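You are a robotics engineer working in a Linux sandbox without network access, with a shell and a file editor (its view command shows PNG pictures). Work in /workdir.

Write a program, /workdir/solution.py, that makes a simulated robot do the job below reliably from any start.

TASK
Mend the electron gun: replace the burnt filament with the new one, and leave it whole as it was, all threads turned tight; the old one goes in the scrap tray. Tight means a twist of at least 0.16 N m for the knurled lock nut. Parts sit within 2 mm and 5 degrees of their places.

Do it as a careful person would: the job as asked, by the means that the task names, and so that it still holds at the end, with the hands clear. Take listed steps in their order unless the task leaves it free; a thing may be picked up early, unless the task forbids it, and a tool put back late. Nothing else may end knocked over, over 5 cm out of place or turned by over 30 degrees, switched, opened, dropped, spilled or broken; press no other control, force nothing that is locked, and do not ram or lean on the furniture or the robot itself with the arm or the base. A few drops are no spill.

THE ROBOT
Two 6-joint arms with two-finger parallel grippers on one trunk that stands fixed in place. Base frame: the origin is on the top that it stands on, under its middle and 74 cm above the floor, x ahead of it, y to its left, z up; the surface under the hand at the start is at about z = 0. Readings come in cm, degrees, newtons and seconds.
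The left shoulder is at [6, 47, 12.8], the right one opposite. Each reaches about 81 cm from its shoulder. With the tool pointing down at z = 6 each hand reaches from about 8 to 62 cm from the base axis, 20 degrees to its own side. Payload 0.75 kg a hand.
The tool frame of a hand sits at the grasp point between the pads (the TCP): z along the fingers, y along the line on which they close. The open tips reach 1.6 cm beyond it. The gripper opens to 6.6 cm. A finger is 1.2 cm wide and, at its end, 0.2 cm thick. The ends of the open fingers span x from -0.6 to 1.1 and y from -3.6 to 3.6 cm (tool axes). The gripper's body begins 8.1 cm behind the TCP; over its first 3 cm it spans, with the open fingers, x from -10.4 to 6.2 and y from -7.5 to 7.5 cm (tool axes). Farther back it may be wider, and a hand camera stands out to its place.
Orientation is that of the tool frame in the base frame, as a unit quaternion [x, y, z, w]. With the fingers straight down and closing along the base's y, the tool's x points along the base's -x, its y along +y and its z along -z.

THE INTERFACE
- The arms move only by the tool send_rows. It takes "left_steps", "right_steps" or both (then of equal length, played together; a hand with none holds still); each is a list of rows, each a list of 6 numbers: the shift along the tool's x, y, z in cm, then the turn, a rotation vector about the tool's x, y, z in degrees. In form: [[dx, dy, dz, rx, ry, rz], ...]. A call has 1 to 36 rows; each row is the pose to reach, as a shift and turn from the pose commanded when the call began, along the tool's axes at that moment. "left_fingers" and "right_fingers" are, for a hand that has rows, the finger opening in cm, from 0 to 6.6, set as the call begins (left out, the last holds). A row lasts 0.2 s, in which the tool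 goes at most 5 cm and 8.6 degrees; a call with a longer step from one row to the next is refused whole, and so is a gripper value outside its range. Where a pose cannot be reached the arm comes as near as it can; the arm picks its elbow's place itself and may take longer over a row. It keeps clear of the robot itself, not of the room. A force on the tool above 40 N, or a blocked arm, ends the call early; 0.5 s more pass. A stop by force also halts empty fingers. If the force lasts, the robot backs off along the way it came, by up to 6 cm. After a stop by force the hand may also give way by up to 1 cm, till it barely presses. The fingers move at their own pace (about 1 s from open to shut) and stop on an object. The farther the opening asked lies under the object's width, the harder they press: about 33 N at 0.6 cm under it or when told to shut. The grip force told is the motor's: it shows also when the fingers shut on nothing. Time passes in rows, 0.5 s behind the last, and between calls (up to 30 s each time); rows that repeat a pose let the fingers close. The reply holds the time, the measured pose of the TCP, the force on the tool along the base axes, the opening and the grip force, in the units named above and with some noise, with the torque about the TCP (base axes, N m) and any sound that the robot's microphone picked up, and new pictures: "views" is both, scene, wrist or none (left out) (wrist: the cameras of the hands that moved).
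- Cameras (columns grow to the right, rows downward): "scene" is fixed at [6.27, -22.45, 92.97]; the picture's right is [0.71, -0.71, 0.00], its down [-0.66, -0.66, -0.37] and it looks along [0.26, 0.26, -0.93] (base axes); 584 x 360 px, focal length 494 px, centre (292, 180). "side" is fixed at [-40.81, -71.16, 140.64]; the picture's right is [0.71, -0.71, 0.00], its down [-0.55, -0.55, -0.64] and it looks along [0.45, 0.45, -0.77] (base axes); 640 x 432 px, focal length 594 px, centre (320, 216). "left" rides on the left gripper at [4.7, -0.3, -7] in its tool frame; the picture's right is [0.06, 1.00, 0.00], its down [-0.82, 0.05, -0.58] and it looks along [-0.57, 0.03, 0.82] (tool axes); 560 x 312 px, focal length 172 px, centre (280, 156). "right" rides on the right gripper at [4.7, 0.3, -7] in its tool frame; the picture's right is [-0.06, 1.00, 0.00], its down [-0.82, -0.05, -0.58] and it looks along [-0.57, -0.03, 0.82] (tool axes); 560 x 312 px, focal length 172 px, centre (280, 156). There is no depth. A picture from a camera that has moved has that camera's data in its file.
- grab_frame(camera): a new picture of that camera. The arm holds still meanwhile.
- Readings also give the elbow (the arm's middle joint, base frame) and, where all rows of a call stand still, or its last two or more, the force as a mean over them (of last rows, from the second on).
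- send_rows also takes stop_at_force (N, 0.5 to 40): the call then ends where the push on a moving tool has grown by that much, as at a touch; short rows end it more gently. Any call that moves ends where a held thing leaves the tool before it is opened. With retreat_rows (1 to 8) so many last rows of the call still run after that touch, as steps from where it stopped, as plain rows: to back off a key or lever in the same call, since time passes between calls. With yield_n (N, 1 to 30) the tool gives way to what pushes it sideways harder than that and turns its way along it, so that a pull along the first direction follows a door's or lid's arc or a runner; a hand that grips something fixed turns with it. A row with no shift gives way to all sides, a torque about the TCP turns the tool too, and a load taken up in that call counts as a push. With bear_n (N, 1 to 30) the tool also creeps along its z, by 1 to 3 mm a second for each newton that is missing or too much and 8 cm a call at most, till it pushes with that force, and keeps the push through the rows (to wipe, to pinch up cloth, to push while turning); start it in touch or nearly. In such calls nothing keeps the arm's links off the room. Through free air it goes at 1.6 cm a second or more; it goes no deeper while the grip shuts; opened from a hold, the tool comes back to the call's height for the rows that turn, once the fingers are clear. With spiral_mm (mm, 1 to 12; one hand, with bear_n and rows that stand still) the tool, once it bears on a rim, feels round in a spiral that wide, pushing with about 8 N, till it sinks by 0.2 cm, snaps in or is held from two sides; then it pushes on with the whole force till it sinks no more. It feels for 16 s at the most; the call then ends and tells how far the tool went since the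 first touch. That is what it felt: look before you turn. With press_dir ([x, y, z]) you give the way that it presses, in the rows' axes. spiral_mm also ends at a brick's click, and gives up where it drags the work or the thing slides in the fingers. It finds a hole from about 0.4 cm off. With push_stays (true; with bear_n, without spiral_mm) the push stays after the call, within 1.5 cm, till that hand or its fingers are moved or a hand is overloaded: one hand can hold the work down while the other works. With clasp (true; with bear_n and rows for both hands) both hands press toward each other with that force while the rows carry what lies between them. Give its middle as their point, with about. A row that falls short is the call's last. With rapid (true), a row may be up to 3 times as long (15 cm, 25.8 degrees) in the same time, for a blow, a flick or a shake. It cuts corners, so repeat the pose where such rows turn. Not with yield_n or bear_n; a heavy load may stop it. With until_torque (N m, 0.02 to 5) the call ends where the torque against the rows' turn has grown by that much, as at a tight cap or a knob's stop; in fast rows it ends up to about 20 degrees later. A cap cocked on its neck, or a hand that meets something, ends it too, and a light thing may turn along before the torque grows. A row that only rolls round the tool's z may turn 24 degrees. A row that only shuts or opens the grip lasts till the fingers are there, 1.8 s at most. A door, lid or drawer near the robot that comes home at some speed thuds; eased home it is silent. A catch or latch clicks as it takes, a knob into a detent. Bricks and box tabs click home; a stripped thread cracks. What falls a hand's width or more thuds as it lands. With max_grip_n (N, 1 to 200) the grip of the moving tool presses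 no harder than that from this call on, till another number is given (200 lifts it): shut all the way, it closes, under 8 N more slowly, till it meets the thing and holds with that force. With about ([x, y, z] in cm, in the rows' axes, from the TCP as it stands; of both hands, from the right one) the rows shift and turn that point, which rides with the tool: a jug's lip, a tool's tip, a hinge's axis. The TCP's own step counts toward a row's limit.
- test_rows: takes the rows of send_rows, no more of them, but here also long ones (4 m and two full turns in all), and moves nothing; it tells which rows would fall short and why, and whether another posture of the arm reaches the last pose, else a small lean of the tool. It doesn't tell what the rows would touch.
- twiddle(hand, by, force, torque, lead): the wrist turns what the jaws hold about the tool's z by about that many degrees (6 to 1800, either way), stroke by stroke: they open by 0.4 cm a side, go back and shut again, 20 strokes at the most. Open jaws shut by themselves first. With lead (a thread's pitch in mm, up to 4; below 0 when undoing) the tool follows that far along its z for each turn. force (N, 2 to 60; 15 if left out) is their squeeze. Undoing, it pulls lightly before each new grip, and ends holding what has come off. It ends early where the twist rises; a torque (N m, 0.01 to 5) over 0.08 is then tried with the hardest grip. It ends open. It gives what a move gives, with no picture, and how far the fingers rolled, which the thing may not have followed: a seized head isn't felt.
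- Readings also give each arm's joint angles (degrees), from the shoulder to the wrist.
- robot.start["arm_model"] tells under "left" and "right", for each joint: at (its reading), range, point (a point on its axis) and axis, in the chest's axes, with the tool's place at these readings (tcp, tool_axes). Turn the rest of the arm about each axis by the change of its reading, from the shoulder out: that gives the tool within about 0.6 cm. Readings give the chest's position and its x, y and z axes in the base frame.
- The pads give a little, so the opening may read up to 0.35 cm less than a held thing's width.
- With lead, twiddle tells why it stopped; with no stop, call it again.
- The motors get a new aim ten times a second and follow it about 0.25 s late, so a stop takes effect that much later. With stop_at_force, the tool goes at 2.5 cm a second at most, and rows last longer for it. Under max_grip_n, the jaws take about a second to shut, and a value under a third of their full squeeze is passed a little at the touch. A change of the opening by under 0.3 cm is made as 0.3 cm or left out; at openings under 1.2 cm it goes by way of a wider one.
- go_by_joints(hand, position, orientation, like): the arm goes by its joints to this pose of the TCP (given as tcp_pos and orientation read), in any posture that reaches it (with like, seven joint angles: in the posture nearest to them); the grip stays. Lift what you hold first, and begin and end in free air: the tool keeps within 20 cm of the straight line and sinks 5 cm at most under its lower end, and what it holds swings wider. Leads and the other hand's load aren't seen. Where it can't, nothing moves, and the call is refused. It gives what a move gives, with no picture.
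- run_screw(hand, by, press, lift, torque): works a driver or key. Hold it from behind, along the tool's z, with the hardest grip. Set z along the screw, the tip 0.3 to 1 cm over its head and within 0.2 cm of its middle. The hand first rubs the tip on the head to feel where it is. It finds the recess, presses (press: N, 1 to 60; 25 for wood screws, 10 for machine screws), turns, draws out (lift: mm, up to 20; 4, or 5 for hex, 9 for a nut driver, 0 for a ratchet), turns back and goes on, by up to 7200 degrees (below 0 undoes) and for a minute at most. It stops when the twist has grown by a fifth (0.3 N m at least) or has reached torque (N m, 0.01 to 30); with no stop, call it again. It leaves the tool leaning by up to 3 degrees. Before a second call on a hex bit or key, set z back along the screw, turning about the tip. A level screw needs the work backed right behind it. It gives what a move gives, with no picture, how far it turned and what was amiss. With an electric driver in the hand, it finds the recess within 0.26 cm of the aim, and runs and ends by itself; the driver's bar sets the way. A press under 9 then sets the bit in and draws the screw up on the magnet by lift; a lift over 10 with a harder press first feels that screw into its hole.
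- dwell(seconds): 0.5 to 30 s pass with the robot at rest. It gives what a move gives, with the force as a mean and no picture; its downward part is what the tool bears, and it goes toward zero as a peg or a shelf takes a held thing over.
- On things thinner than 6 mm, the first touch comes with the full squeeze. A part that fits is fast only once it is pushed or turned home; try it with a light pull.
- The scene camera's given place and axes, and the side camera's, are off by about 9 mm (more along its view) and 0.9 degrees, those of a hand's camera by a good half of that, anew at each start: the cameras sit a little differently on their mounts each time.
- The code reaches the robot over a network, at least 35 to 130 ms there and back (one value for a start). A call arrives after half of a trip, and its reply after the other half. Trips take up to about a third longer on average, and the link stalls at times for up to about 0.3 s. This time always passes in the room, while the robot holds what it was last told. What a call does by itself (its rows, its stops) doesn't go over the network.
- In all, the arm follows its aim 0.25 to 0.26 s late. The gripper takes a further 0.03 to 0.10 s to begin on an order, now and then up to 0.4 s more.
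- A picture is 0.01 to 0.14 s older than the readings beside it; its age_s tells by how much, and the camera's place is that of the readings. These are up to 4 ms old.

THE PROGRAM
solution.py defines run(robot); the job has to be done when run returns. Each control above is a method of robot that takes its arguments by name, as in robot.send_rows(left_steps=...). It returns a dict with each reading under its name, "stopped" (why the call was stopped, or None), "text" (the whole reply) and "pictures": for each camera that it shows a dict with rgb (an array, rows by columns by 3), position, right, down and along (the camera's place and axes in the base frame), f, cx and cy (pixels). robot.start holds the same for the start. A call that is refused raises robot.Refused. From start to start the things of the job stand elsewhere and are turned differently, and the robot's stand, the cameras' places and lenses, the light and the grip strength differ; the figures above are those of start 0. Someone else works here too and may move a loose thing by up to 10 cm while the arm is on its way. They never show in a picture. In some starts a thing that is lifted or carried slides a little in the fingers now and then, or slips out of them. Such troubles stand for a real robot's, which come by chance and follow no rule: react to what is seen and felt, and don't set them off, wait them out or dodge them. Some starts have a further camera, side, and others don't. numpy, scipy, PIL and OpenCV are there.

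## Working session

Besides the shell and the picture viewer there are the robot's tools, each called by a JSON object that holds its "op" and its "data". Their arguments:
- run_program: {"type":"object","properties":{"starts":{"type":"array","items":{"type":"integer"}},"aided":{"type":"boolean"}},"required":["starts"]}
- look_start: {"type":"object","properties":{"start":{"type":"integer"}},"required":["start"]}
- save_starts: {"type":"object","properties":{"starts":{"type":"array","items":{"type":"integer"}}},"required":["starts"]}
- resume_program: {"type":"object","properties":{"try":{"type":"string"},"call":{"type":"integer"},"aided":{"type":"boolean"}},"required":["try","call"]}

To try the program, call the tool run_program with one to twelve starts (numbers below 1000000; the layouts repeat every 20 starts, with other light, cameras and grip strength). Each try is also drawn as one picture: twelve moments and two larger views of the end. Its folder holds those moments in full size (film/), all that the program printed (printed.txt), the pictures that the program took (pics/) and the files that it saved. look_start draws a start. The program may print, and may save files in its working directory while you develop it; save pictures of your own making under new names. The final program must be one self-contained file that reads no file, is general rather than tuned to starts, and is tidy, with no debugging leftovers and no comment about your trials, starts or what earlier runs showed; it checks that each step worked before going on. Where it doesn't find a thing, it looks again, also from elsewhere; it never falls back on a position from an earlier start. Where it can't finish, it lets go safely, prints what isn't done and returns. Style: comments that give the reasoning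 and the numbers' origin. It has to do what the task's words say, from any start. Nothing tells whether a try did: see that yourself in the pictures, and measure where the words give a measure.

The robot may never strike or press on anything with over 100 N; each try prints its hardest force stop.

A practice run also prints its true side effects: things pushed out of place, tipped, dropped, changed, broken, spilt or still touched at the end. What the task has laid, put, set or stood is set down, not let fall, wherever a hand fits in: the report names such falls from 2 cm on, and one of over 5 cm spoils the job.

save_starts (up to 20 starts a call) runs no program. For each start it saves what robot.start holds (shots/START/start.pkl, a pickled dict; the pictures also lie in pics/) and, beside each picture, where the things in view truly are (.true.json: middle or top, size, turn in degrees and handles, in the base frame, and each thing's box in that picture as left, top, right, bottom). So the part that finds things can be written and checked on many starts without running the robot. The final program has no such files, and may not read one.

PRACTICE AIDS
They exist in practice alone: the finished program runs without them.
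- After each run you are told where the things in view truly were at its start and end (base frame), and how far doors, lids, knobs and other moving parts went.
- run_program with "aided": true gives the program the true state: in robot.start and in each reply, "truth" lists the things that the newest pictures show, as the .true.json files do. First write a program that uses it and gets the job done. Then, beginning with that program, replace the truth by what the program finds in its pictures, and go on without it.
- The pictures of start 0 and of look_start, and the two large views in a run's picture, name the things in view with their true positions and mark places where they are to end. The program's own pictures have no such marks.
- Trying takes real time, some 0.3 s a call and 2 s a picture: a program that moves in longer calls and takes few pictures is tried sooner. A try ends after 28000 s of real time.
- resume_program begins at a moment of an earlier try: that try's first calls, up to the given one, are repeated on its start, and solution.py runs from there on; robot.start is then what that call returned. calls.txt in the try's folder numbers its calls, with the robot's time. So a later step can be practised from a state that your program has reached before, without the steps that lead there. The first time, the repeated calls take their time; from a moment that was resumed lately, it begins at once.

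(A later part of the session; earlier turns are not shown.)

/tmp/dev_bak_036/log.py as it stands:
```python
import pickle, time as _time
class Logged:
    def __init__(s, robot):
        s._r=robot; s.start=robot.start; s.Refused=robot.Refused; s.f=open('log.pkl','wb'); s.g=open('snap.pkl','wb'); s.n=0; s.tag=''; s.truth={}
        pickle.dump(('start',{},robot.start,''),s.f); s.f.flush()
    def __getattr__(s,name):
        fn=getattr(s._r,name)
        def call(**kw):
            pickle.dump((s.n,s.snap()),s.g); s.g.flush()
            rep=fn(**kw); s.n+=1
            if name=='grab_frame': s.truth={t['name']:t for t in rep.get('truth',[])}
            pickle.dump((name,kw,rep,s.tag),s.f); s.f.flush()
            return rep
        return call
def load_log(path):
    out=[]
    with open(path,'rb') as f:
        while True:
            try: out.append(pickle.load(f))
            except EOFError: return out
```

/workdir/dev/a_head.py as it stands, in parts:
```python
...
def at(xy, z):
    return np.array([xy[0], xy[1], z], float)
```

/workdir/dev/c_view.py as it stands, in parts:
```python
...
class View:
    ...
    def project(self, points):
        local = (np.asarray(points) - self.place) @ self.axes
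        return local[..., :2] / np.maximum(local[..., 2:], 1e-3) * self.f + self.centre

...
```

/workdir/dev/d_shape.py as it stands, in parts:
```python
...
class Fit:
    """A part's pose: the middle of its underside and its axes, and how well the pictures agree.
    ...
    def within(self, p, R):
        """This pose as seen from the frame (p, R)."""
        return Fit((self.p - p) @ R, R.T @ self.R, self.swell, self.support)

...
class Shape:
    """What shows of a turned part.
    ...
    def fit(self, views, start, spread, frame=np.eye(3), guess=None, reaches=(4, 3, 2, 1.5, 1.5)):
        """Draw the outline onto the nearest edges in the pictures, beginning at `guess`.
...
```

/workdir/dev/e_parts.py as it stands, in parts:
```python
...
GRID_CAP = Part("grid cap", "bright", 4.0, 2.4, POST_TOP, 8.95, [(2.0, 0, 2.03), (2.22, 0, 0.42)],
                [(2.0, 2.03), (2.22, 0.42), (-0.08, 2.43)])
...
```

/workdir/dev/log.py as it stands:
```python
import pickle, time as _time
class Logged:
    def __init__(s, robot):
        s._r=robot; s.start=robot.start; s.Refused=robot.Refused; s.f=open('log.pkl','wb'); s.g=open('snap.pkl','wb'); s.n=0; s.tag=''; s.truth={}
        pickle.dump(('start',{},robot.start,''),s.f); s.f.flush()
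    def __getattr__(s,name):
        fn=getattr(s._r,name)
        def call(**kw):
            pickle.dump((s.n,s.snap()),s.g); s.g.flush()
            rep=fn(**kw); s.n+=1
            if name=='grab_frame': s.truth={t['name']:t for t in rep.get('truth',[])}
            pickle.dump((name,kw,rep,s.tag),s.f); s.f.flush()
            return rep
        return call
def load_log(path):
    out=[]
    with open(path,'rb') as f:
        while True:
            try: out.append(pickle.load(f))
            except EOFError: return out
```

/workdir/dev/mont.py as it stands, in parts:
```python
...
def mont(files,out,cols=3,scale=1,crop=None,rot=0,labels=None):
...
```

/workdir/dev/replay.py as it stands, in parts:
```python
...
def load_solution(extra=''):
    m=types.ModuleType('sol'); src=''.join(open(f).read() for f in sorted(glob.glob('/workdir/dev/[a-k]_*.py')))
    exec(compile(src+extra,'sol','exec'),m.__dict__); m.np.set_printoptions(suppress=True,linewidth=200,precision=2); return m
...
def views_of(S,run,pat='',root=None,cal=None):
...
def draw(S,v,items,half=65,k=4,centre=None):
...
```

```bash
cd /workdir; sed -n 1,340p dev/h_job.py
```

```text
# ------------------------------------------------------------------ the job

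TURNS, THREAD = 4, 0.4  # the nut's travel on its thread, in turns and in cm
SWING = 135             # the wrist turns this far either way; after 270 degrees a new grip centres the hand anew
CAPTURE = 0.07          # a bore finds what it goes over from this far off
UNDER = {NEW: POST, COLLAR: NEW, GRID_CAP: COLLAR, NUT: GRID_CAP, DUST_CAP: GRID_CAP}     # what each goes over


def next_offset(caught):
    """Where to aim, relative to the sighted place, after a part has caught at these offsets."""
    spots = 0.025 * (np.indices((29, 29)).reshape(2, -1).T - 14)

    def near(offset, reach):
        return np.exp(-((spots - offset) ** 2).sum(1) / (2 * reach ** 2))

    odds = near(0, 0.1)         # the sighting errs by about 1 mm
    for offset in caught:
        odds = odds * (1 - 0.65 * near(offset, CAPTURE))
    return max(spots, key=lambda spot: odds @ near(spot, CAPTURE))


def settled(fit, z):
    """A pose that is nearly upright at the height z, made exactly so: glare puts fits up to 3 mm off in height."""
    if fit.tilt < 8 and abs(fit.p[2] - z) < 0.35:
        return Fit(at(fit.p, z), turn(UP * fit.yaw), fit.swell)
    return fit


def askew(fit, R):
    """A cost: a part that leans is best taken along the line that it fell about, leaning to the camera."""
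    lean = fit.R[:, 2] @ R
    return 40 * lean[1] ** 2 - lean[0]


class Job:
    def __init__(self, robot):
        self.robot = robot
        self.right, self.left = Arm(robot, "right"), Arm(robot, "left")
        self.room = self.survey = None
        self.places = {}        # where each part that is off the gun was last put or seen
        self.held = None        # (arm, part, its pose in the tool's frame)
        self.sound = None       # the part that was last seen to sit right on the gun
        self.resting = set()
        self.drift = np.zeros(2)    # how far the dust cap has ended from where it was aimed

    # -------------------------------------------------------------- getting about

    def holds(self, arm):
        return self.held is not None and self.held[0] is arm

    def rise(self, arm, z):
        """Up to a height; where the arm's reach or the camera's pole is in the way, aslant."""
        p, R = arm.pose
        outward = at(p, 0) * max(0, 12 / np.linalg.norm(p[:2]) - 1) * 2
        if z > p[2]:
            arm.move(arm.reachable(at(p + outward, z), R))

    def rest(self, arm):
        """Send an arm to its own side, out of the other's way and out of the scene camera's."""
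        if arm not in self.resting:
            here = arm.pose[0]
            if here[2] < 16:
                self.rise(arm, 17)
            arm.move([22, -38 * arm.sign, 25], upright(0))
            self.resting.add(arm)

    def use(self, arm):
        self.rest(self.left if arm is self.right else self.right)
        self.resting.discard(arm)

    def travel(self, arm, p, R, fingers=None):
        """Go to a pose: over the gun if the way passes it, over the loose things (4 cm) if it is far."""
        self.use(arm)
        here = arm.pose[0]
        far = np.linalg.norm((p - here)[:2]) > 9
        passes_gun = self.room.from_gun(np.linspace(here, p, 30)).min() < 10
        hanging = TIP
        if self.holds(arm):
            hanging, fingers = self.held[1].grip + self.held[1].foot, None
        if far or passes_gun:
            level = (self.room.top if passes_gun else 4) + hanging + (1.7 if far else 1.0)
            if here[2] < level - 0.4:
                self.rise(arm, level)
            if p[2] < level - 0.4:
                arm.move(arm.reachable(at(p, level), R), R, fingers=fingers)
        arm.move(p, R, fingers=fingers)

    def look_from(self, arm, p, R):
        """A picture from a pose, or from as near it as the arm reaches."""
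        self.travel(arm, arm.reachable(p, R), R, OPEN)
        return self.look(arm)

    def arm_for(self, xy, liked=None):
        """The liked arm if the place is well within its reach, else the nearer one."""
        def distance(arm):
            return np.linalg.norm(xy[:2] - arm.points[1, :2])

        return liked if liked and distance(liked) < 55 else min((self.right, self.left), key=distance)

    def best_yaw(self, arm, p, opening, cost=lambda R: 0.0):
        """The turn of the upright hand at p that has most room, shows most and costs least."""
        options = []
        for yaw in np.arange(-180, 180, 10):
            R = upright(yaw)
            q = arm.solve(p, R, arm.zero)
            if q is not None and abs(q[5]) < 160:
                hidden = self.room.hides(p[:2], p + R @ arm.mount[0])
                options.append((self.room.crowding(p, R, opening) + 3 * hidden + cost(R) + (yaw / 300) ** 2, yaw))
        if not options:
            raise Trouble(f"the {arm.side} arm cannot reach {np.round(p, 1)}")
        return min(options)[1]

    # -------------------------------------------------------------- calibration

    def find_gun(self):
        xy = find_dust_cap(self.scene())
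        if xy is None and "side" in self.robot.start["pictures"]:
            xy = find_dust_cap(View(self.robot.grab_frame(camera="side")["pictures"]["side"]))
        for x, y in itertools.product((25, 15), (-8, 5)):
            if xy is None:
                self.use(self.right)
                self.right.move([x, y, 25], upright(0))
                xy = find_dust_cap(self.right.look())
        if xy is None:
            raise Trouble("the gun was not found")
        return xy

    def calibrate(self):
        """Find the gun, and learn from it where the hands and their cameras truly are."""
        self.room = None
        self.survey = survey = Survey(self.find_gun())
        # Shifts from the gun's foot, and turns about z, y and x. The turns tell the camera's
        # mount from the joints; the first poses stay high, as the arm may still be 2 cm off.
        poses = [((-1, 0, 19), 0, 0, 0), ((-2, 0, 15), 0, 0, 0), ((0, 0, 13.5), 60, 0, 0),
                 ((0, 0, 13), 125, 0, 0), ((0, 0, 14), 30, 0, -15), ((0, 0, 13), -85, 0, 0),
                 ((-1, 0, 15), 0, 15, 0), ((-3, 0, 14), 0, -15, 0), ((-1, -9, 13), 0, 0, 0),
                 ((-3, -11, 8), 0, 0, 0), ((-3, -10, 15), 0, 0, 0), ((2, 0, 13), 0, 0, 0)]
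        for arm in (self.left, self.right):
            self.use(arm)
            arm.offset, arm.mount_error, arm.base = np.zeros(6), np.zeros(6), np.zeros(3)
            seen = 0
            for shift, yaw, pitch, roll in poses:
                R = turn(UP * yaw * arm.sign) @ turn([0, pitch, 0]) @ turn([roll * arm.sign, 0, 0]) @ DOWN
                p = at(survey.xy, 0) + np.multiply(shift, [1, arm.sign, 1])
                if arm.solve(p, R) is None:
                    continue
                arm.move(p, R, fingers=OPEN)
                view = arm.look()
                if survey.match(view, 0.7) if seen >= 3 else survey.recognise(view):
                    seen += 1
                    if seen <= 4:
                        survey.fit()
            if seen < 6 or np.median(survey.fit()) > 0.6:
                raise Trouble(f"the {arm.side} hand's pictures do not fit the gun's plate")
            for view in [sight[0] for sight in survey.sights if sight[0].arm is arm]:
                survey.match_cap(view)
            survey.fit()
        # A light touch on the dust cap tells the height of the fingertips. It may shift the cap,
        # so it comes after all the pictures. The pictures tell that height to 4 mm.
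        touch = at(survey.xy, CAP_TOP + TIP)
        for arm in (self.right, self.left):
            self.use(arm)
            arm.move(touch + UP * 3, upright(0), fingers=2.0)
            for _ in range(3):
                arm.approach(touch, upright(0), above=1.3, tries=1)
                borne = arm.lower(touch[2] - 0.8)
                note('touch', arm.pose[0] - touch, borne, trail(arm, touch[2]))  #D
                if borne and arm.pose[0][2] < touch[2] + 0.5:
                    survey.touches.append((arm, arm.q.copy()))
                    break
            arm.move(touch + UP * 3, fingers=OPEN)
        survey.fit()
        misses = survey.fit()  #D
        for arm in (self.right, self.left):  #D
            note('calib', arm.side, len(survey.sights), len(survey.caps), np.median(misses), misses.max(), survey.xy, survey.cap, survey.yaw, arm.offset, arm.mount_error, arm.base)  #D
        self.room = Room(self.scene(), survey.xy)

    # -------------------------------------------------------------- looking

    def scene(self):
        for arm in (self.right, self.left):
            self.rest(arm)
        tag('scene')  #D
        view = View(self.robot.grab_frame(camera="scene")["pictures"]["scene"])
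        if self.room:
            view.place -= self.room.scene_error
        return view

    def look(self, arm):
        view = arm.look()
        solids = [(GUN_RADIUS, PLATE_TOP, NUT.seat - 0.2), (2.1, PLATE_TOP, POST_TOP - 0.05)]
        if GRID_CAP in self.room.stack:
            solids.append((GRID_CAP.radius - 0.15, GRID_CAP.seat, GRID_CAP.seat + GRID_CAP.face - 0.1))
        view.blocks.append((Fit(at(self.room.gun, 0)), solids))
        return view

    def on_gun(self, part, arm):
        """Look at the gun's top; the part's pose if it lies there, straight or not."""
        views, above = [], self.room.top + TIP + 1.0
        poses = [(-0.5, above, 0), (4.0, above, 0)]
        if part.foot:
            # The white disc shows against the white post only from low down, where it stands out over its rim.
            poses.insert(0, (-7.5, POST_TOP, 60 * arm.sign))
        for ahead, z, yaw in poses:
            R = upright(yaw)
            tag('gun ' + part.name)  #D
            views.append(self.look_from(arm, at(self.room.gun, z) - ahead * R[:, 0], R))
        floors = np.array([0, 0.6]) + part.seat - part.foot
        fit = locate(part, views, self.room.gun, floors, 0.6)
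        if fit.support < 0.55:
            fit = best([fit, locate(part, views, self.room.gun, floors + 0.2, 1.5, leans=(15, 30))])
        note('on gun?', part.name, fit.p - at(self.room.gun, part.seat), fit.tilt, fit.yaw, fit.support, has_colour(part, views, fit), locate.log)  #D
        if fit.support < 0.4 or not has_colour(part, views, fit):
            return None
        self.room.stack[part] = fit.place(part.points)[:, 2].max()
        self.places.pop(part, None)
        return fit

    def examine(self, arm, part, xy):
        """Look closely at a place; the part's pose and the pictures if it lies there."""
        R = upright(self.best_yaw(arm, at(xy, 6.5), OPEN))
        views = []
        for ahead, aside in ((3, -4), (3, 4), (-0.5, 0)):
            p = at(xy, 6.5) + R @ [-ahead, aside, 0]
            if self.room.from_gun(xy) < 15:
                p[2] = self.room.top + TIP + 1.0
            if aside == 0 or self.room.crowding(arm.reachable(p, R), R, OPEN) < 1:
                tag('examine ' + part.name)  #D
                views.append(self.look_from(arm, p, R))
        # The part may lie off the place; the patch of its colour tells by how much.
        near = [spot for view in views[::-1] for spot in self.room.sightings(view, part)
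                if 1 < np.linalg.norm(spot - xy) < 4]
        fit = best(locate(part, views, spot, [0, PLATE_TOP], 1.5) for spot in [xy] + near[:1])
        note('examined', part.name, xy, fit.p, fit.tilt, fit.yaw, fit.support, has_colour(part, views, fit), locate.log)  #D
        return (fit, views) if fit.support > 0.5 and has_colour(part, views, fit) else None

    def vantages(self):
        """Pictures of the whole bench: from the scene camera, then from both hands."""
        yield self.scene()
        for x, y, yaw in ((-6, -7, 0), (5, -14, 60), (-6, 8, 0), (5, 14, -60), (4, -2, 120), (-4, 3, -120)):
            p = at(self.room.gun + [x, y], 20)
            tag('vantage')  #D
            yield self.look_from(self.arm_for(p), p, upright(yaw))

    def candidates(self, part):
        if part in self.places:
            yield self.places.pop(part)
        for view in self.vantages():
            yield from [xy for xy in self.room.sightings(view, part)
                        if all(np.linalg.norm(xy - other) > 2.5 for other in self.places.values())][:3]

    def find(self, part, liked):
        """Search the bench for a part; gives the arm that is to take it, its pose and its pictures."""
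        tried = []
        for xy in self.candidates(part):
            arm = self.arm_for(xy, liked)
            if any(np.linalg.norm(xy - other) < 1.2 for other in tried):
                continue
            tried.append(xy)
            try:
                found = self.examine(arm, part, xy)
            except Trouble:     # a place that the hand cannot get to must not end the search
                self.rise(arm, 14)
                continue
            if found:
                self.places[part] = found[0].p[:2]
                self.room.stack.pop(part, None)
                return (arm, *found)
        self.room.stack.setdefault(part, self.room.top)     # the gun is to be looked at again, too
        raise Trouble(f"the {part.name} was not found")

    # -------------------------------------------------------------- taking

    def grasp(self, arm, part, fit, yaw):
        """Shut the fingers on a part, after a last look that it is still there."""
        R, opening = upright(yaw), part.width + 1.4
        bite = part.face + TIP - part.grip      # how far the fingertips pass the part's face
        self.travel(arm, part.grip_point(fit) + UP * (bite + part.height - part.face + 0.8), R, opening)
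        tag('pre ' + part.name)  #D
        view = self.look(arm)
        before = fit.p  #D
        fit = best(part.fit([view], fit, [0.5, 0.5, 0.02, 0.5, 0.5, 5 * part.foot, 0.3], guess=guess)
                   for guess in (fit, part.slide(view, fit, 0.7)))
        note('pre', part.name, fit.p - before, fit.yaw, fit.support, 'yaw', yaw)  #D
        if fit.support < 0.4:
            raise Trouble(f"the {part.name} is no longer where it was")
        goal = part.grip_point(fit)
        arm.approach(goal + UP * bite, R, within=0.05, tries=3)
        for _ in range(3):
            if arm.pose[0][2] > goal[2] + 0.15:
                arm.shift(UP * (goal[2] - arm.pose[0][2]))
        miss = arm.pose[0] - goal  #D
        if arm.pose[0][2] > goal[2] + 0.4 or not arm.shut(part.width):
            note('missed', miss, arm.width)  #D
            raise Trouble(f"the fingers missed the {part.name}")
        tag('shut ' + part.name)  #D
        view = self.look(arm)
        # The pads have centred the part between them; its height is still known.
        aside = (fit.place(UP * part.face / 2) - view.tcp) @ view.tool[:, 1]
        start = Fit(fit.p - aside * view.tool[:, 1], fit.R, fit.swell)
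        fit = part.fit([view], start, [0.2, 0.1, 0.02, 0.5, 1.0, 5 * part.foot, 0.3], view.tool)
        self.held = arm, part, fit.within(view.tcp, view.tool)
        note('gripped', part.name, 'miss', miss, 'w', arm.width, 'in hand', self.held[2].p, angles(self.held[2].R @ DOWN), fit.swell, fit.support)  #D

    def lift(self, arm, z):
        """Straight up to a height, slowly enough not to drag along what the part sat on."""
        p, R = arm.pose
        if z > p[2]:
            arm.move(arm.reachable(at(p, z), R), R, step=0.5)

    def check_hold(self, view):
        """Measure anew how the part lies in the fingers, as it may have slid."""
        arm, part, hold = self.held
        before = hold.carried(view.tcp, view.tool)
        fit = part.fit([view], before, [0.2, 0.1, 0.02, 0.3, 0.7, 5 * part.foot, 0.3], view.tool)
        if fit.support < 0.75 * hold.support or np.linalg.norm(fit.p - before.p) > 0.06:
            note('SLID?', (fit.p - before.p) @ view.tool, fit.support, hold.support)  #D
            guesses = [part.slide(view, before.moved(np.r_[0, 0, z, 0, tilt, 0, 0], view.tool), 0.6)
                       for z in (0, 0.4) for tilt in (0, -10, 10)]
            fit = best(part.fit([view], before, [0.4, 0.1, 0.4, 1, 8, 8 * part.foot, 0.12], view.tool, guess)
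                       for guess in guesses)
        view.blocks.append((fit, [(part.radius + 0.35, -0.1, part.height)]))
        hold = fit.within(view.tcp, view.tool)
        note('hold', hold.p, angles(hold.R @ DOWN), hold.swell, hold.support)  #D
        self.held = arm, part, hold
        return hold

    def take_off(self, arm, part, fit):
        """Lift a part off the gun."""
        # The nut is taken with the wrist wound up for a whole stroke.
        yaw = heading(arm.pose[1]) - SWING - arm.wound if part is NUT else 0
        if fit.tilt > 8:
            yaw = self.best_yaw(arm, part.grip_point(fit), part.width, lambda R: askew(fit, R))
        self.grasp(arm, part, settled(fit, part.seat), yaw)
        if part is NUT:
            self.unscrew()
        del self.room.stack[part]
        self.sound = None
```

```bash
cd /workdir; sed -n 340,670p dev/h_job.py
```

```text
        self.sound = None
        self.lift(arm, max(self.room.top + part.foot, fit.p[2]) + part.grip + 1.0)

    def fetch(self, part, liked):
        """Find a part on the bench and lift it."""
        arm, fit, views = self.find(part, liked)
        fit = settled(settled(fit, part.foot), PLATE_TOP + part.foot)
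        middle, opening = fit.place(UP * part.face / 2), part.width + 1.4
        prints = np.array([(x, side * (opening / 2 + y), 0) for x in (-0.7, 0, 0.7) for y in (0, 0.6) for side in (-1, 1)])

        def cost(R):
            return 6 * clutter(views, middle + prints @ R.T) + askew(fit, R)

        self.grasp(arm, part, fit, self.best_yaw(arm, part.grip_point(fit), opening, cost))
        del self.places[part]
        self.lift(arm, arm.pose[0][2] + 3.5)

    def obtain(self, part, liked):
        """Get a part into a hand, from the gun or from wherever it lies."""
        if self.held is None and part in self.room.stack:
            arm = liked or self.right
            fit = self.on_gun(part, arm)
            if fit is not None:
                self.take_off(arm, part, fit)
        if self.held is None:
            self.fetch(part, liked)

    # -------------------------------------------------------------- setting down

    def release(self):
        arm, part, _ = self.held
        arm.relax()
        arm.fingers(arm.width + 1.1)
        self.held = None
        self.lift(arm, arm.pose[0][2] - part.grip + part.height + TIP + 1.0)

    def set_down(self, xy, floor, R):
        arm, part, hold = self.held
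        R = turn(np.degrees(np.cross(R @ hold.R[:, 2], UP))) @ R    # the part is to stand upright
        p = at(xy, floor + part.foot) - R @ hold.p
        self.travel(arm, p + UP * 3, R)
        arm.approach(p, R, above=1.0, tries=1)
        for _ in range(2):
            borne = arm.lower(p[2] - 0.8)
            note('set', part.name, borne, arm.pose[0] - p, trail(arm, p[2]))  #D
            if arm.pose[0][2] < p[2] + 0.6:
                break
        else:
            raise Trouble(f"something is in the way of the {part.name}")
        self.places[part] = (arm.pose[0] + R @ hold.p)[:2]
        self.release()

    def park(self):
        """Stand the held part on free mat beside the gun."""
        arm, part, _ = self.held
        gun, R = self.room.gun, upright(0)
        spots = [gun + [x, -y * arm.sign] for x in np.arange(-12, 9, 1.5) for y in np.arange(13, 32, 1.5)]
        spots = [xy for xy in spots if self.room.crowding(at(xy, part.grip), R, OPEN) == 0
                 and all(np.linalg.norm(xy - other) > 7.4 for other in self.places.values())]
        spots.sort(key=lambda xy: np.linalg.norm(xy - gun - [-1, -10 * arm.sign]))
        around = np.vstack([circle(int(6 * r)) * r * [0.8, 1, 1] for r in np.arange(0.5, 5, 0.6)]) + UP
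        while spots:
            xy = spots[0]
            tag('park ' + part.name)  #D
            view = self.look_from(arm, at(xy + [3, 7 * arm.sign], 14), R)
            self.check_hold(view)
            points = at(xy - [0.5, 0], 0) + around
            note('park', xy, view.shows(points).mean(), clutter([view], points))  #D
            if clutter([view], points) < 0.015:
                return self.set_down(xy, 0, R)
            spots = [other for other in spots if np.linalg.norm(other - xy) > 4]
        raise Trouble(f"there is no free place for the {part.name}")

    def put_on(self, under):
        """Lower the held part into its place; `under` is what it goes onto."""
        arm, part, hold = self.held
        gun, seat = self.room.gun, part.seat + (THREAD if part is NUT else 0)
        clear = self.room.top + part.foot + 1.2
        target = Fit(at(gun, POST_TOP if under is POST else under.seat), turn(UP * (self.survey.yaw + 90)))

        def over(yaw, past=0):
            # The tool's pose that holds the part upright and turned to yaw, over its place or past it.
            R = turn(UP * yaw) @ hold.R.T
            return at(gun, clear) - R @ hold.p - past * unit(R[:, 0] * [1, 1, 0]), R

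        def strain(yaw):
            p, R = over(yaw)
            q = arm.solve(p, R)
            if q is None or abs(q[5]) > 166:
                return np.inf
            return abs(wrap(heading(R) - 25 * arm.sign)) / 90 + max(0, 50 - q[2]) / 10

        # A filament's pins fit either way round; the other parts fit at any turn.
        yaw = min(target.yaw, target.yaw + 180, key=strain) if part.foot else -heading(hold.R.T)
        caught = []
        for _ in range(9):
            # One picture shows both the part and its place, so the camera's own error drops out.
            tag('sight ' + part.name)  #D
            view = self.look_from(arm, *over(yaw, 4))
            hold = self.check_hold(view)
            seen = getattr(under, "plain", under).fit([view], target, [0.15, 0.15, 0.02, 0, 0, 1.0, 0.3])
            note('target', seen.p - at(gun, target.p[2]), seen.yaw, seen.support)  #D
            if part in (GRID_CAP, NUT) and seen.support < 0.35 and self.sound is not under:
                self.park()
                self.persist(self.mount, under)
                raise Trouble(f"the {under.name} had to be seen to first")
            xy = gun - self.drift if part is DUST_CAP else seen.p[:2] if seen.support > 0.55 else gun
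            R, offset = over(yaw)[1], next_offset(caught)
            p = at(xy + offset, seat) - R @ hold.p
            self.travel(arm, p + UP * (clear - seat), R)
            miss = arm.approach(p + UP * (part.mouth - seat), R, above=max(0.3, self.room.top - 0.4 - part.mouth) + 0.5)
            borne = arm.lower(p[2] - 0.3)
            note('lowered', part.name, 'off', offset, 'miss', miss[:2], arm.tries, borne, arm.pose[0] - p, 'yaw %.0f' % heading(R))  #D
            note('      ', trail(arm, p[2]))  #D
            # Well inside its guide, a part is let go; drawn back, it could take along what is under it.
            if arm.pose[0][2] - p[2] < (0.25 if part is NUT else 0.55 * (part.mouth - seat)):
                self.room.stack[part] = seat + part.height
                return
            caught.append(offset + miss[:2])
            self.sound = None
            self.lift(arm, p[2] + clear - seat)
        self.park()     # taking it anew also measures it anew
        raise Trouble(f"the {part.name} does not go into its place")

    # -------------------------------------------------------------- the nut

    def regrip(self, arm, wound):
        """Take the nut anew with the wrist wound that far. The other joints keep their aims."""
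        arm.fingers(OPEN)
        low = NUT.seat + THREAD / 2 + NUT.grip - arm.pose[0][2]
        if abs(low) > 0.3:
            arm.shift(UP * 0.7 * low)
        arm.roll(wound - arm.wound, 20)
        if not arm.shut(NUT.width):
            raise Dropped("the fingers lost the lock nut")
        note('regrip', arm.pose[0] - at(self.room.gun, 0), arm.width, arm.force)  #D

    def unscrew(self):
        """Turn the held nut to the left till a light pull lifts it."""
        arm = self.held[0]
        arm.relax()
        for stroke in range(10):
            arm.roll(SWING - arm.wound, 7 if stroke == 0 else 12)
            p = arm.pose[0]  #D
            free = arm.tug()
            note('unscrew', stroke, p - at(self.room.gun, 0), np.array(arm.log))  #D
            if free:
                return
            self.regrip(arm, -SWING)
        raise Trouble("the lock nut does not come off")

    def centre_grid_cap(self):
        """Let go of the nut, pinch the grid cap into its middle from two sides, and take the nut again."""
        arm, _, hold = self.held
        middle = hold.p[1]      # where, along the tool's y, the fingers shut
        nut = Fit(at(self.room.gun, NUT.seat))
        self.release()
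        for yaw in (90, 0):
            # The fingertips stand halfway up what shows of the cap's wall.
            R = upright(yaw)
            p = at(nut.p, GRID_CAP.seat + GRID_CAP.face - 0.6 + TIP) - middle * R[:, 1]
            arm.move(p + UP * 1.5, R, fingers=OPEN)
            for _ in range(8):
                arm.approach(p, R, tries=1)
                tag('centre')  #D
                view = self.look(arm)
                seen = NUT.fit([view], nut, [0.3, 0.3, 0.05, 0, 0, 0, 0.3])
                p = at(seen.p, p[2]) - middle * R[:, 1]
                miss = seen.within(view.tcp, view.tool).p[1] - middle
                note('  centre', yaw, 'hand', 10 * miss, 'cap', capoff(view, nut))  #D
                if abs(miss) < 0.015:
                    break
            arm.send([arm.aim] * 8, fingers=0, max_grip_n=3)
            width = arm.width  #D
            arm.send([arm.aim] * 4, fingers=OPEN, max_grip_n=200)
            tag('centred'); note('  pinched', yaw, width, 'cap', capoff(self.look(arm), nut))  #D
        self.grasp(arm, NUT, nut, heading(arm.pose[1]) + SWING - arm.wound)

    def screw_down(self, by):
        """Turn the held nut to the right, by that much at most. True if it got tight.

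        The wrist's friction shows in the torque, so the twist is what it has beyond that of the
        free run. The twist is over 0.2 N m in the last ten degrees, where the wrist creeps; then
        the nut stops hard. The turn ends at 0.38 N m, well before the fingers slip.
        """
        arm = self.held[0]
        friction, turned, creep, loaded = [0.14], 0.0, 0, 0
        arm.relax()
        trace = []  #D
        while turned < by - 3 or creep:
            if arm.wound < (-SWING - 25 if creep else -SWING + 5):
                self.regrip(arm, SWING)
            before = arm.wound
            if creep:
                arm.roll(-0.7, 1)
            elif arm.roll(-min(105, SWING + arm.wound, by - turned), 3, until_torque=0.18):
                friction.append(arm.torque[2])
            else:
                creep = 20
            turned += before - arm.wound
            twist = arm.torque[2] - np.median(friction)
            trace.append('%.0f/%.2f' % (turned, twist))  #D
            loaded += twist > 0.18
            creep = max(creep - 1, 4 * (twist > 0.18))
            if twist > 0.38 or loaded > 30:
                note('tight', np.median(friction), *trace)  #D
                return True
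        note('not tight', np.median(friction), *trace)  #D
        return False

    def tighten(self):
        """Run the held nut down to its seat.

        The grid cap has half a millimetre of play in the nut. If it touches the nut's lip, the
        nut runs on past its seat and at last drags the cap and the filament round. So the cap is
        centred before the last stroke, and that stroke is taken back if it finds no seat.
        """
        if self.screw_down(TURNS * 360 - 170):
            raise Trouble("the lock nut jams on its thread")
        for _ in range(6):
            self.centre_grid_cap()
            if self.screw_down(2 * SWING - 10):
                return
            self.held[0].roll(2 * SWING - 10, 12)
        if not self.screw_down(TURNS * 360):
            raise Trouble("the lock nut does not get tight")

    # -------------------------------------------------------------- the steps

    def remove(self, part):
        self.obtain(part, self.right)
        self.park()

    def discard(self):
        """Set the burnt filament down in the scrap tray."""
        xy = next((xy for xy in map(find_tray, self.vantages()) if xy is not None), None)
        if xy is None:
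            raise Trouble("the scrap tray was not found")
        self.obtain(OLD, self.arm_for(xy))
        arm = self.held[0]
        for _ in range(5):
            R = upright(self.best_yaw(arm, at(xy, TRAY_FLOOR + PIN + OLD.grip), 4))
            tag('tray')  #D
            view = self.look_from(arm, at(xy, 15) - R[:, 0] * 1.5, R)
            before, xy = xy, find_tray(view)
            note('tray', before, xy)  #D
            if xy is None:
                break
            if self.held is None:
                if np.linalg.norm(xy - self.places[OLD]) < 3:
                    return
                raise Trouble("the burnt filament is not in the scrap tray")
            if np.linalg.norm(xy - before) < 2:
                self.check_hold(view)
                self.set_down(xy, TRAY_FLOOR, R)
        raise Trouble("the scrap tray is no longer where it was")

    def sits(self, part, arm):
        """Look whether a part sits right on the gun; its pose if it does."""
        fit = self.on_gun(part, arm)
        T(self, part)  #D
        if fit is None or fit.tilt > 5 or abs(fit.p[2] - part.seat) > 0.25:
            return None
        self.sound = part
        return fit

    def mount(self, part):
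        """Put a part on the gun, and see that it sits right."""
        if self.held is None and part in self.room.stack and part not in (NUT, DUST_CAP) and self.sits(part, self.right):
            return
        self.obtain(part, None if part is NEW else self.right)
        arm = self.held[0]
        self.put_on(UNDER[part])
        if part is NUT:
            self.tighten()
        self.release()
        fit = self.sits(part, arm)
        if fit is None:
            raise Trouble(f"the {part.name} does not sit right")
        # The nut centres what is under it, but the dust cap has 3 mm of play. The look errs by 0.6 mm.
        if part is DUST_CAP and self.room.from_gun(fit.p) > 0.13:
            self.drift += 0.6 * np.clip(fit.p[:2] - self.room.gun, -0.2, 0.2)
            raise Trouble("the dust cap sits off the middle")

    def recover(self, trouble):
        """After a failed step: let go of what is lost or fast, and get the hands clear."""
        if self.held:
            arm, part, _ = self.held
            over_gun = self.room.from_gun(arm.pose[0]) < 5
            if isinstance(trouble, Dropped):
                self.held, self.places[part] = None, arm.pose[0][:2]
                if over_gun:
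                    self.room.stack.setdefault(part, self.room.top + part.height + part.foot)
            elif over_gun and part is NUT and not arm.tug():
                self.room.stack.setdefault(part, NUT.seat + THREAD + NUT.height)
                self.release()
        for arm in (self.right, self.left):
            if arm not in self.resting:
                if not self.holds(arm):
                    arm.fingers(max(arm.width + 1.1, 4.0))
                self.lift(arm, arm.pose[0][2] + 3 * (self.room is None or self.room.from_gun(arm.pose[0]) < 5))
                self.rise(arm, 14)

    def persist(self, step, *arguments):
        """Try a step up to six times. Each try begins with a look, so it copes with moved things."""
        failure = None
        for _ in range(6):
            try:
                if failure:
                    self.recover(failure)
                return step(*arguments)
            except Trouble as trouble:
                print(f"Hitch: {trouble}.")
                note('HITCH', trouble)  #D
                failure = trouble
        raise failure

    def withdraw(self, trouble):
        """Stand what is held on the mat, and take the hands away."""
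        for step in (lambda: self.recover(trouble), lambda: self.held and self.park(),
                     lambda: self.rest(self.right), lambda: self.rest(self.left)):
            try:
                step()
            except Trouble as more:
                print(f"Hitch: {more}.")
```

```bash
cd /workdir; ls runs | tail -15; ls runs/038_start18 | head -20; for s in 1 13 17 18; do echo == $s; grep -v '^$' runs/038_start$s/printed.txt | head -20 | cut -c1-250; done; df -h /workdir | tail -1; nproc
```

```text
037_start3
037_start4
037_start7
038_start1
038_start13
038_start15
038_start17
038_start18
038_start19
038_start3
038_start4
038_start5
038_start7
038_start8
038_start9
calls.txt
film
film.png
log.pkl
notes.txt
pics
printed.txt
snap.pkl
solution.py
state.pkl
== 1
Hitch: the part left the right hand.
Hitch: the centring collar was not found.
Hitch: the centring collar was not found.
Hitch: the centring collar was not found.
Hitch: the fingers missed the centring collar.
Hitch: the fingers missed the centring collar.
Stopped, as the fingers missed the centring collar. Not done: fit the centring collar; fit the grid cap; fit the lock nut; fit the dust cap.
== 13
Hitch: the part left the right hand.
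Hitch: the grid cap was not found.
Hitch: the grid cap is no longer where it was.
Hitch: the grid cap is no longer where it was.
Hitch: the grid cap is no longer where it was.
Hitch: the grid cap is no longer where it was.
Stopped, as the grid cap is no longer where it was. Not done: take off the grid cap; take off the centring collar; put the burnt filament in the scrap tray; fit the new filament; fit the centring collar; fit the grid cap; fit the lock nut; fit the du
== 17
Hitch: the part left the right hand.
Hitch: the right arm was stopped: stopped in row 4 (right hand): the force on the tool passed its limit at 45 N (the readings are from after the stop); the commanded pose is now the measured one.
Hitch: the centring collar was not found.
Hitch: the centring collar was not found.
Hitch: the centring collar was not found.
Hitch: the centring collar was not found.
Hitch: the centring collar was not found.
Hitch: the centring collar was not found.
Stopped, as the centring collar was not found. Not done: fit the centring collar; fit the grid cap; fit the lock nut; fit the dust cap.
== 18
Hitch: the part left the right hand.
Hitch: the part left the right hand.
Hitch: the dust cap sits off the middle.
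The gun is mended.
/dev/vda        252G  8.8G   73G  11% /
2
```

```bash
cd /workdir; cat /tmp/sub.py; cat /tmp/xt.py | head -40; cat /tmp/e10.py; for s in 3 4 5 7 9 15; do echo == $s; grep -E 'centre|pinched|tight' runs/038_start$s/notes.txt | cut -c1-110 | grep -v '  centre' | head -12; done
```

```text
def sub(f,*pairs):
    s=open('/workdir/dev/'+f).read()
    for a,b in pairs:
        assert s.count(a)==1,(f,a,s.count(a))
        s=s.replace(a,b)
    open('/workdir/dev/'+f,'w').write(s)
def tools(robot,j,arm):
    def nut():
        r=robot.grab_frame(camera=arm.side); return [(t['centre'][2],t['yaw'],t.get('tilt')) for t in r['truth'] if t['name']=='knurled lock nut'][0]
    def regrip(w):
        arm.fingers(OPEN)
        low = NUT.seat + THREAD / 2 + NUT.grip - arm.pose[0][2]
        if abs(low) > 0.3: arm.shift(UP * 0.7 * low)
        arm.roll(w - arm.wound, 20); arm.shut(NUT.width)
    def spin(total,step=12,**o):
        done=0; s=np.sign(total)
        while abs(total)-done>2:
            if s*arm.wound>SWING-5: regrip(-s*SWING)
            b=arm.wound; ok=arm.roll(s*min(abs(total)-done,SWING-s*b,step*35),step,**o); done+=abs(arm.wound-b)
            if not ok: return done,True
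        return done,False
    def down(more=180):
        arm.relax(); t0=nut(); a=spin(-1380)[0]; b,stop=spin(-more,3,until_torque=0.18)
        note('DOWN',t0,a+b,stop,nut()); T(j,NUT)
    return nut,regrip,spin,down
def run(robot):
    robot=Logged(robot); robot.g=open('/dev/null','wb'); robot.snap=lambda:None
    j=Job(robot); arm=j.right; nut,regrip,spin,down=tools(robot,j,arm); P=j.persist
    rng=np.random.default_rng(int(abs(robot.start['right_tcp_pos'][0])*1e4+abs(robot.start['left_tcp_pos'][1])*100))
    def pos():
        r=robot.grab_frame(camera='right'); t={t['name']:t for t in r['truth']}
        return 1400+wrap(-90-t['knurled lock nut']['yaw']-1400)
    def take(w=-100):
        j.grasp(arm,NUT,Fit(at(j.room.gun,NUT.seat)),heading(arm.pose[1])+w-arm.wound); arm.relax()
    def side():
        j.release(); R=upright(0); p=at(j.room.gun,10.15)
        arm.move(p+UP*1.5,R,fingers=5.4); arm.approach(p,R,tries=1); arm.shut(4.0); arm.relax(); p=arm.pose[0]
        a=rng.uniform(0,7); arm.move(p+0.3*np.array([np.cos(a),np.sin(a),0]),R,step=0.3)
        arm.fingers(OPEN); arm.move(p+UP*1.5); P(take)
    def breakaway(label):
        out=[]
        for k in range(16): arm.roll(1.2,0.6); out.append('%.2f'%-arm.torque[2])
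        note('RESULT breakaway',label,*out)
    P(j.calibrate); P(j.remove,DUST_CAP)
    j.on_gun(NUT,arm); P(take); breakaway('original')
    try:
        pushed=False
        while robot.n<520:
            spin(pos()-1270,12)
            if not pushed: side()
            n=robot.n; j.centre_grid_cap(); n=robot.n-n; r1=j.screw_down(260); note('RESULT','R1' if r1 else 'R2',n,'%.0f'%pos())
            pushed=not r1
            if r1:
                pushed=rng.random()<0.6
                if pushed: side()
                else: j.release(); P(take)
                breakaway('pushed' if pushed else 'plain')
        j.unscrew(); j.lift(arm,13); j.room.stack.pop(NUT); j.park()
    except Trouble as t:
        note('RESULT ended',t)
    j.withdraw(None)
== 3
570: not tight 0.16 59/-0.03 163/0.01 268/0.01 328/0.02 432/0.02 537/0.01 598/0.01 702/0.03 807/-0.06 867/-0.0
581:   pinched 90 4.00 cap [-0.18 0.89]
601:   pinched 0 4.00 cap [0.43 -0.44]
614: not tight 0.13 105/0.00 210/-0.02 260/-0.02
638:   pinched 90 4.00 cap [-0.04 0.84]
650:   pinched 0 4.00 cap [0.41 -0.16]
663: not tight 0.15 105/0.02 209/0.00 260/0.00
687:   pinched 90 4.00 cap [-0.21 0.11]
697:   pinched 0 4.00 cap [0.21 -0.93]
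709: not tight 0.13 105/-0.01 209/0.00 260/0.00
733:   pinched 90 4.00 cap [0.20 -0.66]
739:   pinched 0 4.00 cap [-0.79 0.42]
== 4
579: not tight 0.15 59/0.01 164/-0.01 269/0.04 330/0.00 434/0.01 539/0.00 599/-0.01 703/0.00 808/-0.01 869/0.0
588:   pinched 90 3.96 cap [-0.18 -0.06]
598:   pinched 0 3.92 cap [-0.12 -0.59]
612: not tight 0.12 105/-0.03 209/0.00 260/0.05
636:   pinched 90 3.96 cap [0.18 0.55]
642:   pinched 0 3.96 cap [-0.10 -0.52]
655: not tight 0.13 104/-0.01 210/0.04 260/-0.03
679:   pinched 90 3.96 cap [0.11 0.32]
699:   pinched 0 3.96 cap [-0.13 -0.70]
714: not tight 0.15 104/0.01 209/-0.02 260/0.01
736:   pinched 90 3.96 cap [0.24 0.08]
742:   pinched 0 3.92 cap [-0.29 -0.61]
== 5
649: not tight 0.13 65/-0.03 170/0.02 275/-0.01 335/0.00 440/0.00 545/-0.05 605/0.01 709/0.01 814/0.01 874/0.0
672:   pinched 90 3.98 cap [0.24 0.63]
692:   pinched 0 3.98 cap [0.58 0.20]
704: not tight 0.15 105/0.00 210/0.01 260/-0.01
728:   pinched 90 3.98 cap [-0.05 0.74]
748:   pinched 0 5.22 cap [0.79 -0.34]
761: not tight 0.13 105/-0.01 210/0.01 260/-0.03
771:   pinched 90 3.98 cap [0.44 0.28]
779:   pinched 0 3.98 cap [0.10 -0.61]
792: not tight 0.15 105/0.00 210/0.00 260/0.00
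808:   pinched 90 3.98 cap [0.12 0.51]
828:   pinched 0 3.98 cap [0.72 -0.18]
== 7
563: not tight 0.16 66/0.01 170/0.00 275/-0.03 335/0.00 440/-0.01 545/-0.04 605/0.03 708/0.05 814/-0.07 874/0.
586:   pinched 90 4.00 cap [0.05 -0.14]
592:   pinched 0 4.00 cap [-0.36 -0.26]
607: tight 0.14 104/-0.01 183/-0.36 183/-0.14 183/0.39
== 9
570: not tight 0.13 64/0.00 168/0.00 273/-0.03 334/-0.03 438/0.01 543/-0.01 604/-0.01 708/-0.01 813/-0.01 873/
593:   pinched 90 4.00 cap [-0.58 0.03]
601:   pinched 0 4.00 cap [-0.14 0.75]
615: not tight 0.14 105/0.00 209/0.03 260/-0.03
639:   pinched 90 4.00 cap [-0.48 0.73]
649:   pinched 0 4.00 cap [-0.20 0.43]
661: not tight 0.15 104/-0.01 209/0.03 260/0.01
685:   pinched 90 4.00 cap [-0.71 0.17]
691:   pinched 0 4.00 cap [0.13 -0.38]
705: not tight 0.15 105/-0.02 210/0.01 260/0.00
729:   pinched 90 4.00 cap [0.12 0.03]
735:   pinched 0 4.00 cap [-0.14 -0.56]
== 15
655: not tight 0.14 64/0.01 168/0.00 274/-0.04 333/0.05 438/0.00 543/0.00 603/0.03 707/-0.01 812/0.00 873/-0.0
678:   pinched 90 3.98 cap [0.04 0.79]
692:   pinched 0 3.98 cap [0.60 -0.76]
706: not tight 0.14 105/0.01 209/-0.01 260/0.00
726:   pinched 90 3.98 cap [-0.01 0.91]
738:   pinched 0 3.98 cap [0.73 -1.02]
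753: not tight 0.14 104/-0.01 210/0.00 260/0.01
777:   pinched 90 3.98 cap [0.06 0.73]
797:   pinched 0 3.98 cap [0.84 0.14]
811: not tight 0.13 105/-0.01 209/0.00 260/0.03
835:   pinched 90 3.98 cap [-0.57 0.25]
847:   pinched 0 3.98 cap [0.05 0.57]
```

```bash
cd /workdir; cat > /tmp/c1.py <<'E'
import sys; sys.path.insert(0,'/workdir/dev')
from replay import *; from mont import *
import numpy as np
S=load_solution()
OUT=S.Shape([(2.7,0,1.77)],[(2.7,1.77),(2.7,0.05)])
TOPC=S.Shape(S.GRID_CAP.solids,[(2.0,2.03)])
ims=[]
for s in (1,3,4,5,7,8,9,13,15,17,18,19):
    run=f'038_start{s}'; st=pickle.load(open(f'runs/{run}/state.pkl','rb'))
    vs=[v for v in views_of(S,run,'gun lock nut|pre lock nut')][:3]
    out=[]
    for v in vs:
        fs=[P.fit([v],S.Fit(S.at(st['xy'],z)),[0.3,0.3,0.05,0,0,0,0.3]) for P,z in((S.NUT,6.42),(OUT,6.42),(S.GRID_CAP,7.22),(TOPC,7.22))]
        p=[10*f.within(v.tcp,v.tool).p[:2] for f in fs]
        out.append('%s %s'%(p[2]-p[0],p[3]-p[1]))
    print(s,' | '.join(out))
    ims.append(draw(S,vs[0],[(np.zeros((1,3)),fs[0])],half=60,k=3,centre=vs[0].project(S.at(st['xy'],8.5))))
mont(ims,'/tmp/m.png',cols=4)
E
python3 /tmp/c1.py
```

```text
1 [-0.03 -1.22] [ 0.17 -1.18] | [ 0.09 -1.16] [ 0.13 -1.16] | [-0.99 -0.49] [-0.85 -0.4 ]
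3 [-0.49  1.12] [-0.08  1.09] | [-0.04  1.16] [-0.05  1.11] | [0.77 0.75] [0.88 0.68]
4 [-0.17  0.68] [0.33 0.64] | [0.3  0.62] [0.38 0.61] | [0.46 0.11] [0.75 0.16]
5 [-0.19  1.02] [0.13 0.99] | [0.14 1.13] [0.15 1.08] | [0.87 0.07] [1.16 0.2 ]
7 [-0.36 -1.15] [ 0.03 -1.2 ] | [-0.05 -1.34] [ 0.13 -1.21] | [-1.23 -0.29] [-1.16 -0.24]
8 [-0.36  0.92] [0.09 0.92] | [0.13 1.05] [0.19 1.08] | [0.8  0.42] [1.1  0.52]
9 [-0.28 -1.16] [ 0.2  -1.17] | [-0.09 -1.28] [-0.21 -1.32] | [-1.23 -0.36] [-1.14 -0.32]
13 [-0.24  1.19] [0.02 1.23] | [-0.14  1.13] [0.08 1.13] | [0.82 0.43] [1.08 0.48]
15 [-0.6  -1.18] [-0.34 -1.11] | [-0.21 -1.04] [-0.27 -1.1 ] | [-1.16 -0.11] [-1.03 -0.11]
17 [-0.55  1.06] [-0.32  1.09] | [-0.34  1.11] [-0.15  1.11] | [0.99 0.74] [0.92 0.79]
18 [-0.2   1.15] [0.16 1.11] | [0.07 1.14] [0.08 1.12] | [ 0.08 -0.48] [-0.67  0.01]
19 [-0.35 -0.09] [-0.11 -0.09] | [-0.06  0.  ] [0.04 0.05] | [-0.07  0.13] [0.22 0.19]
```

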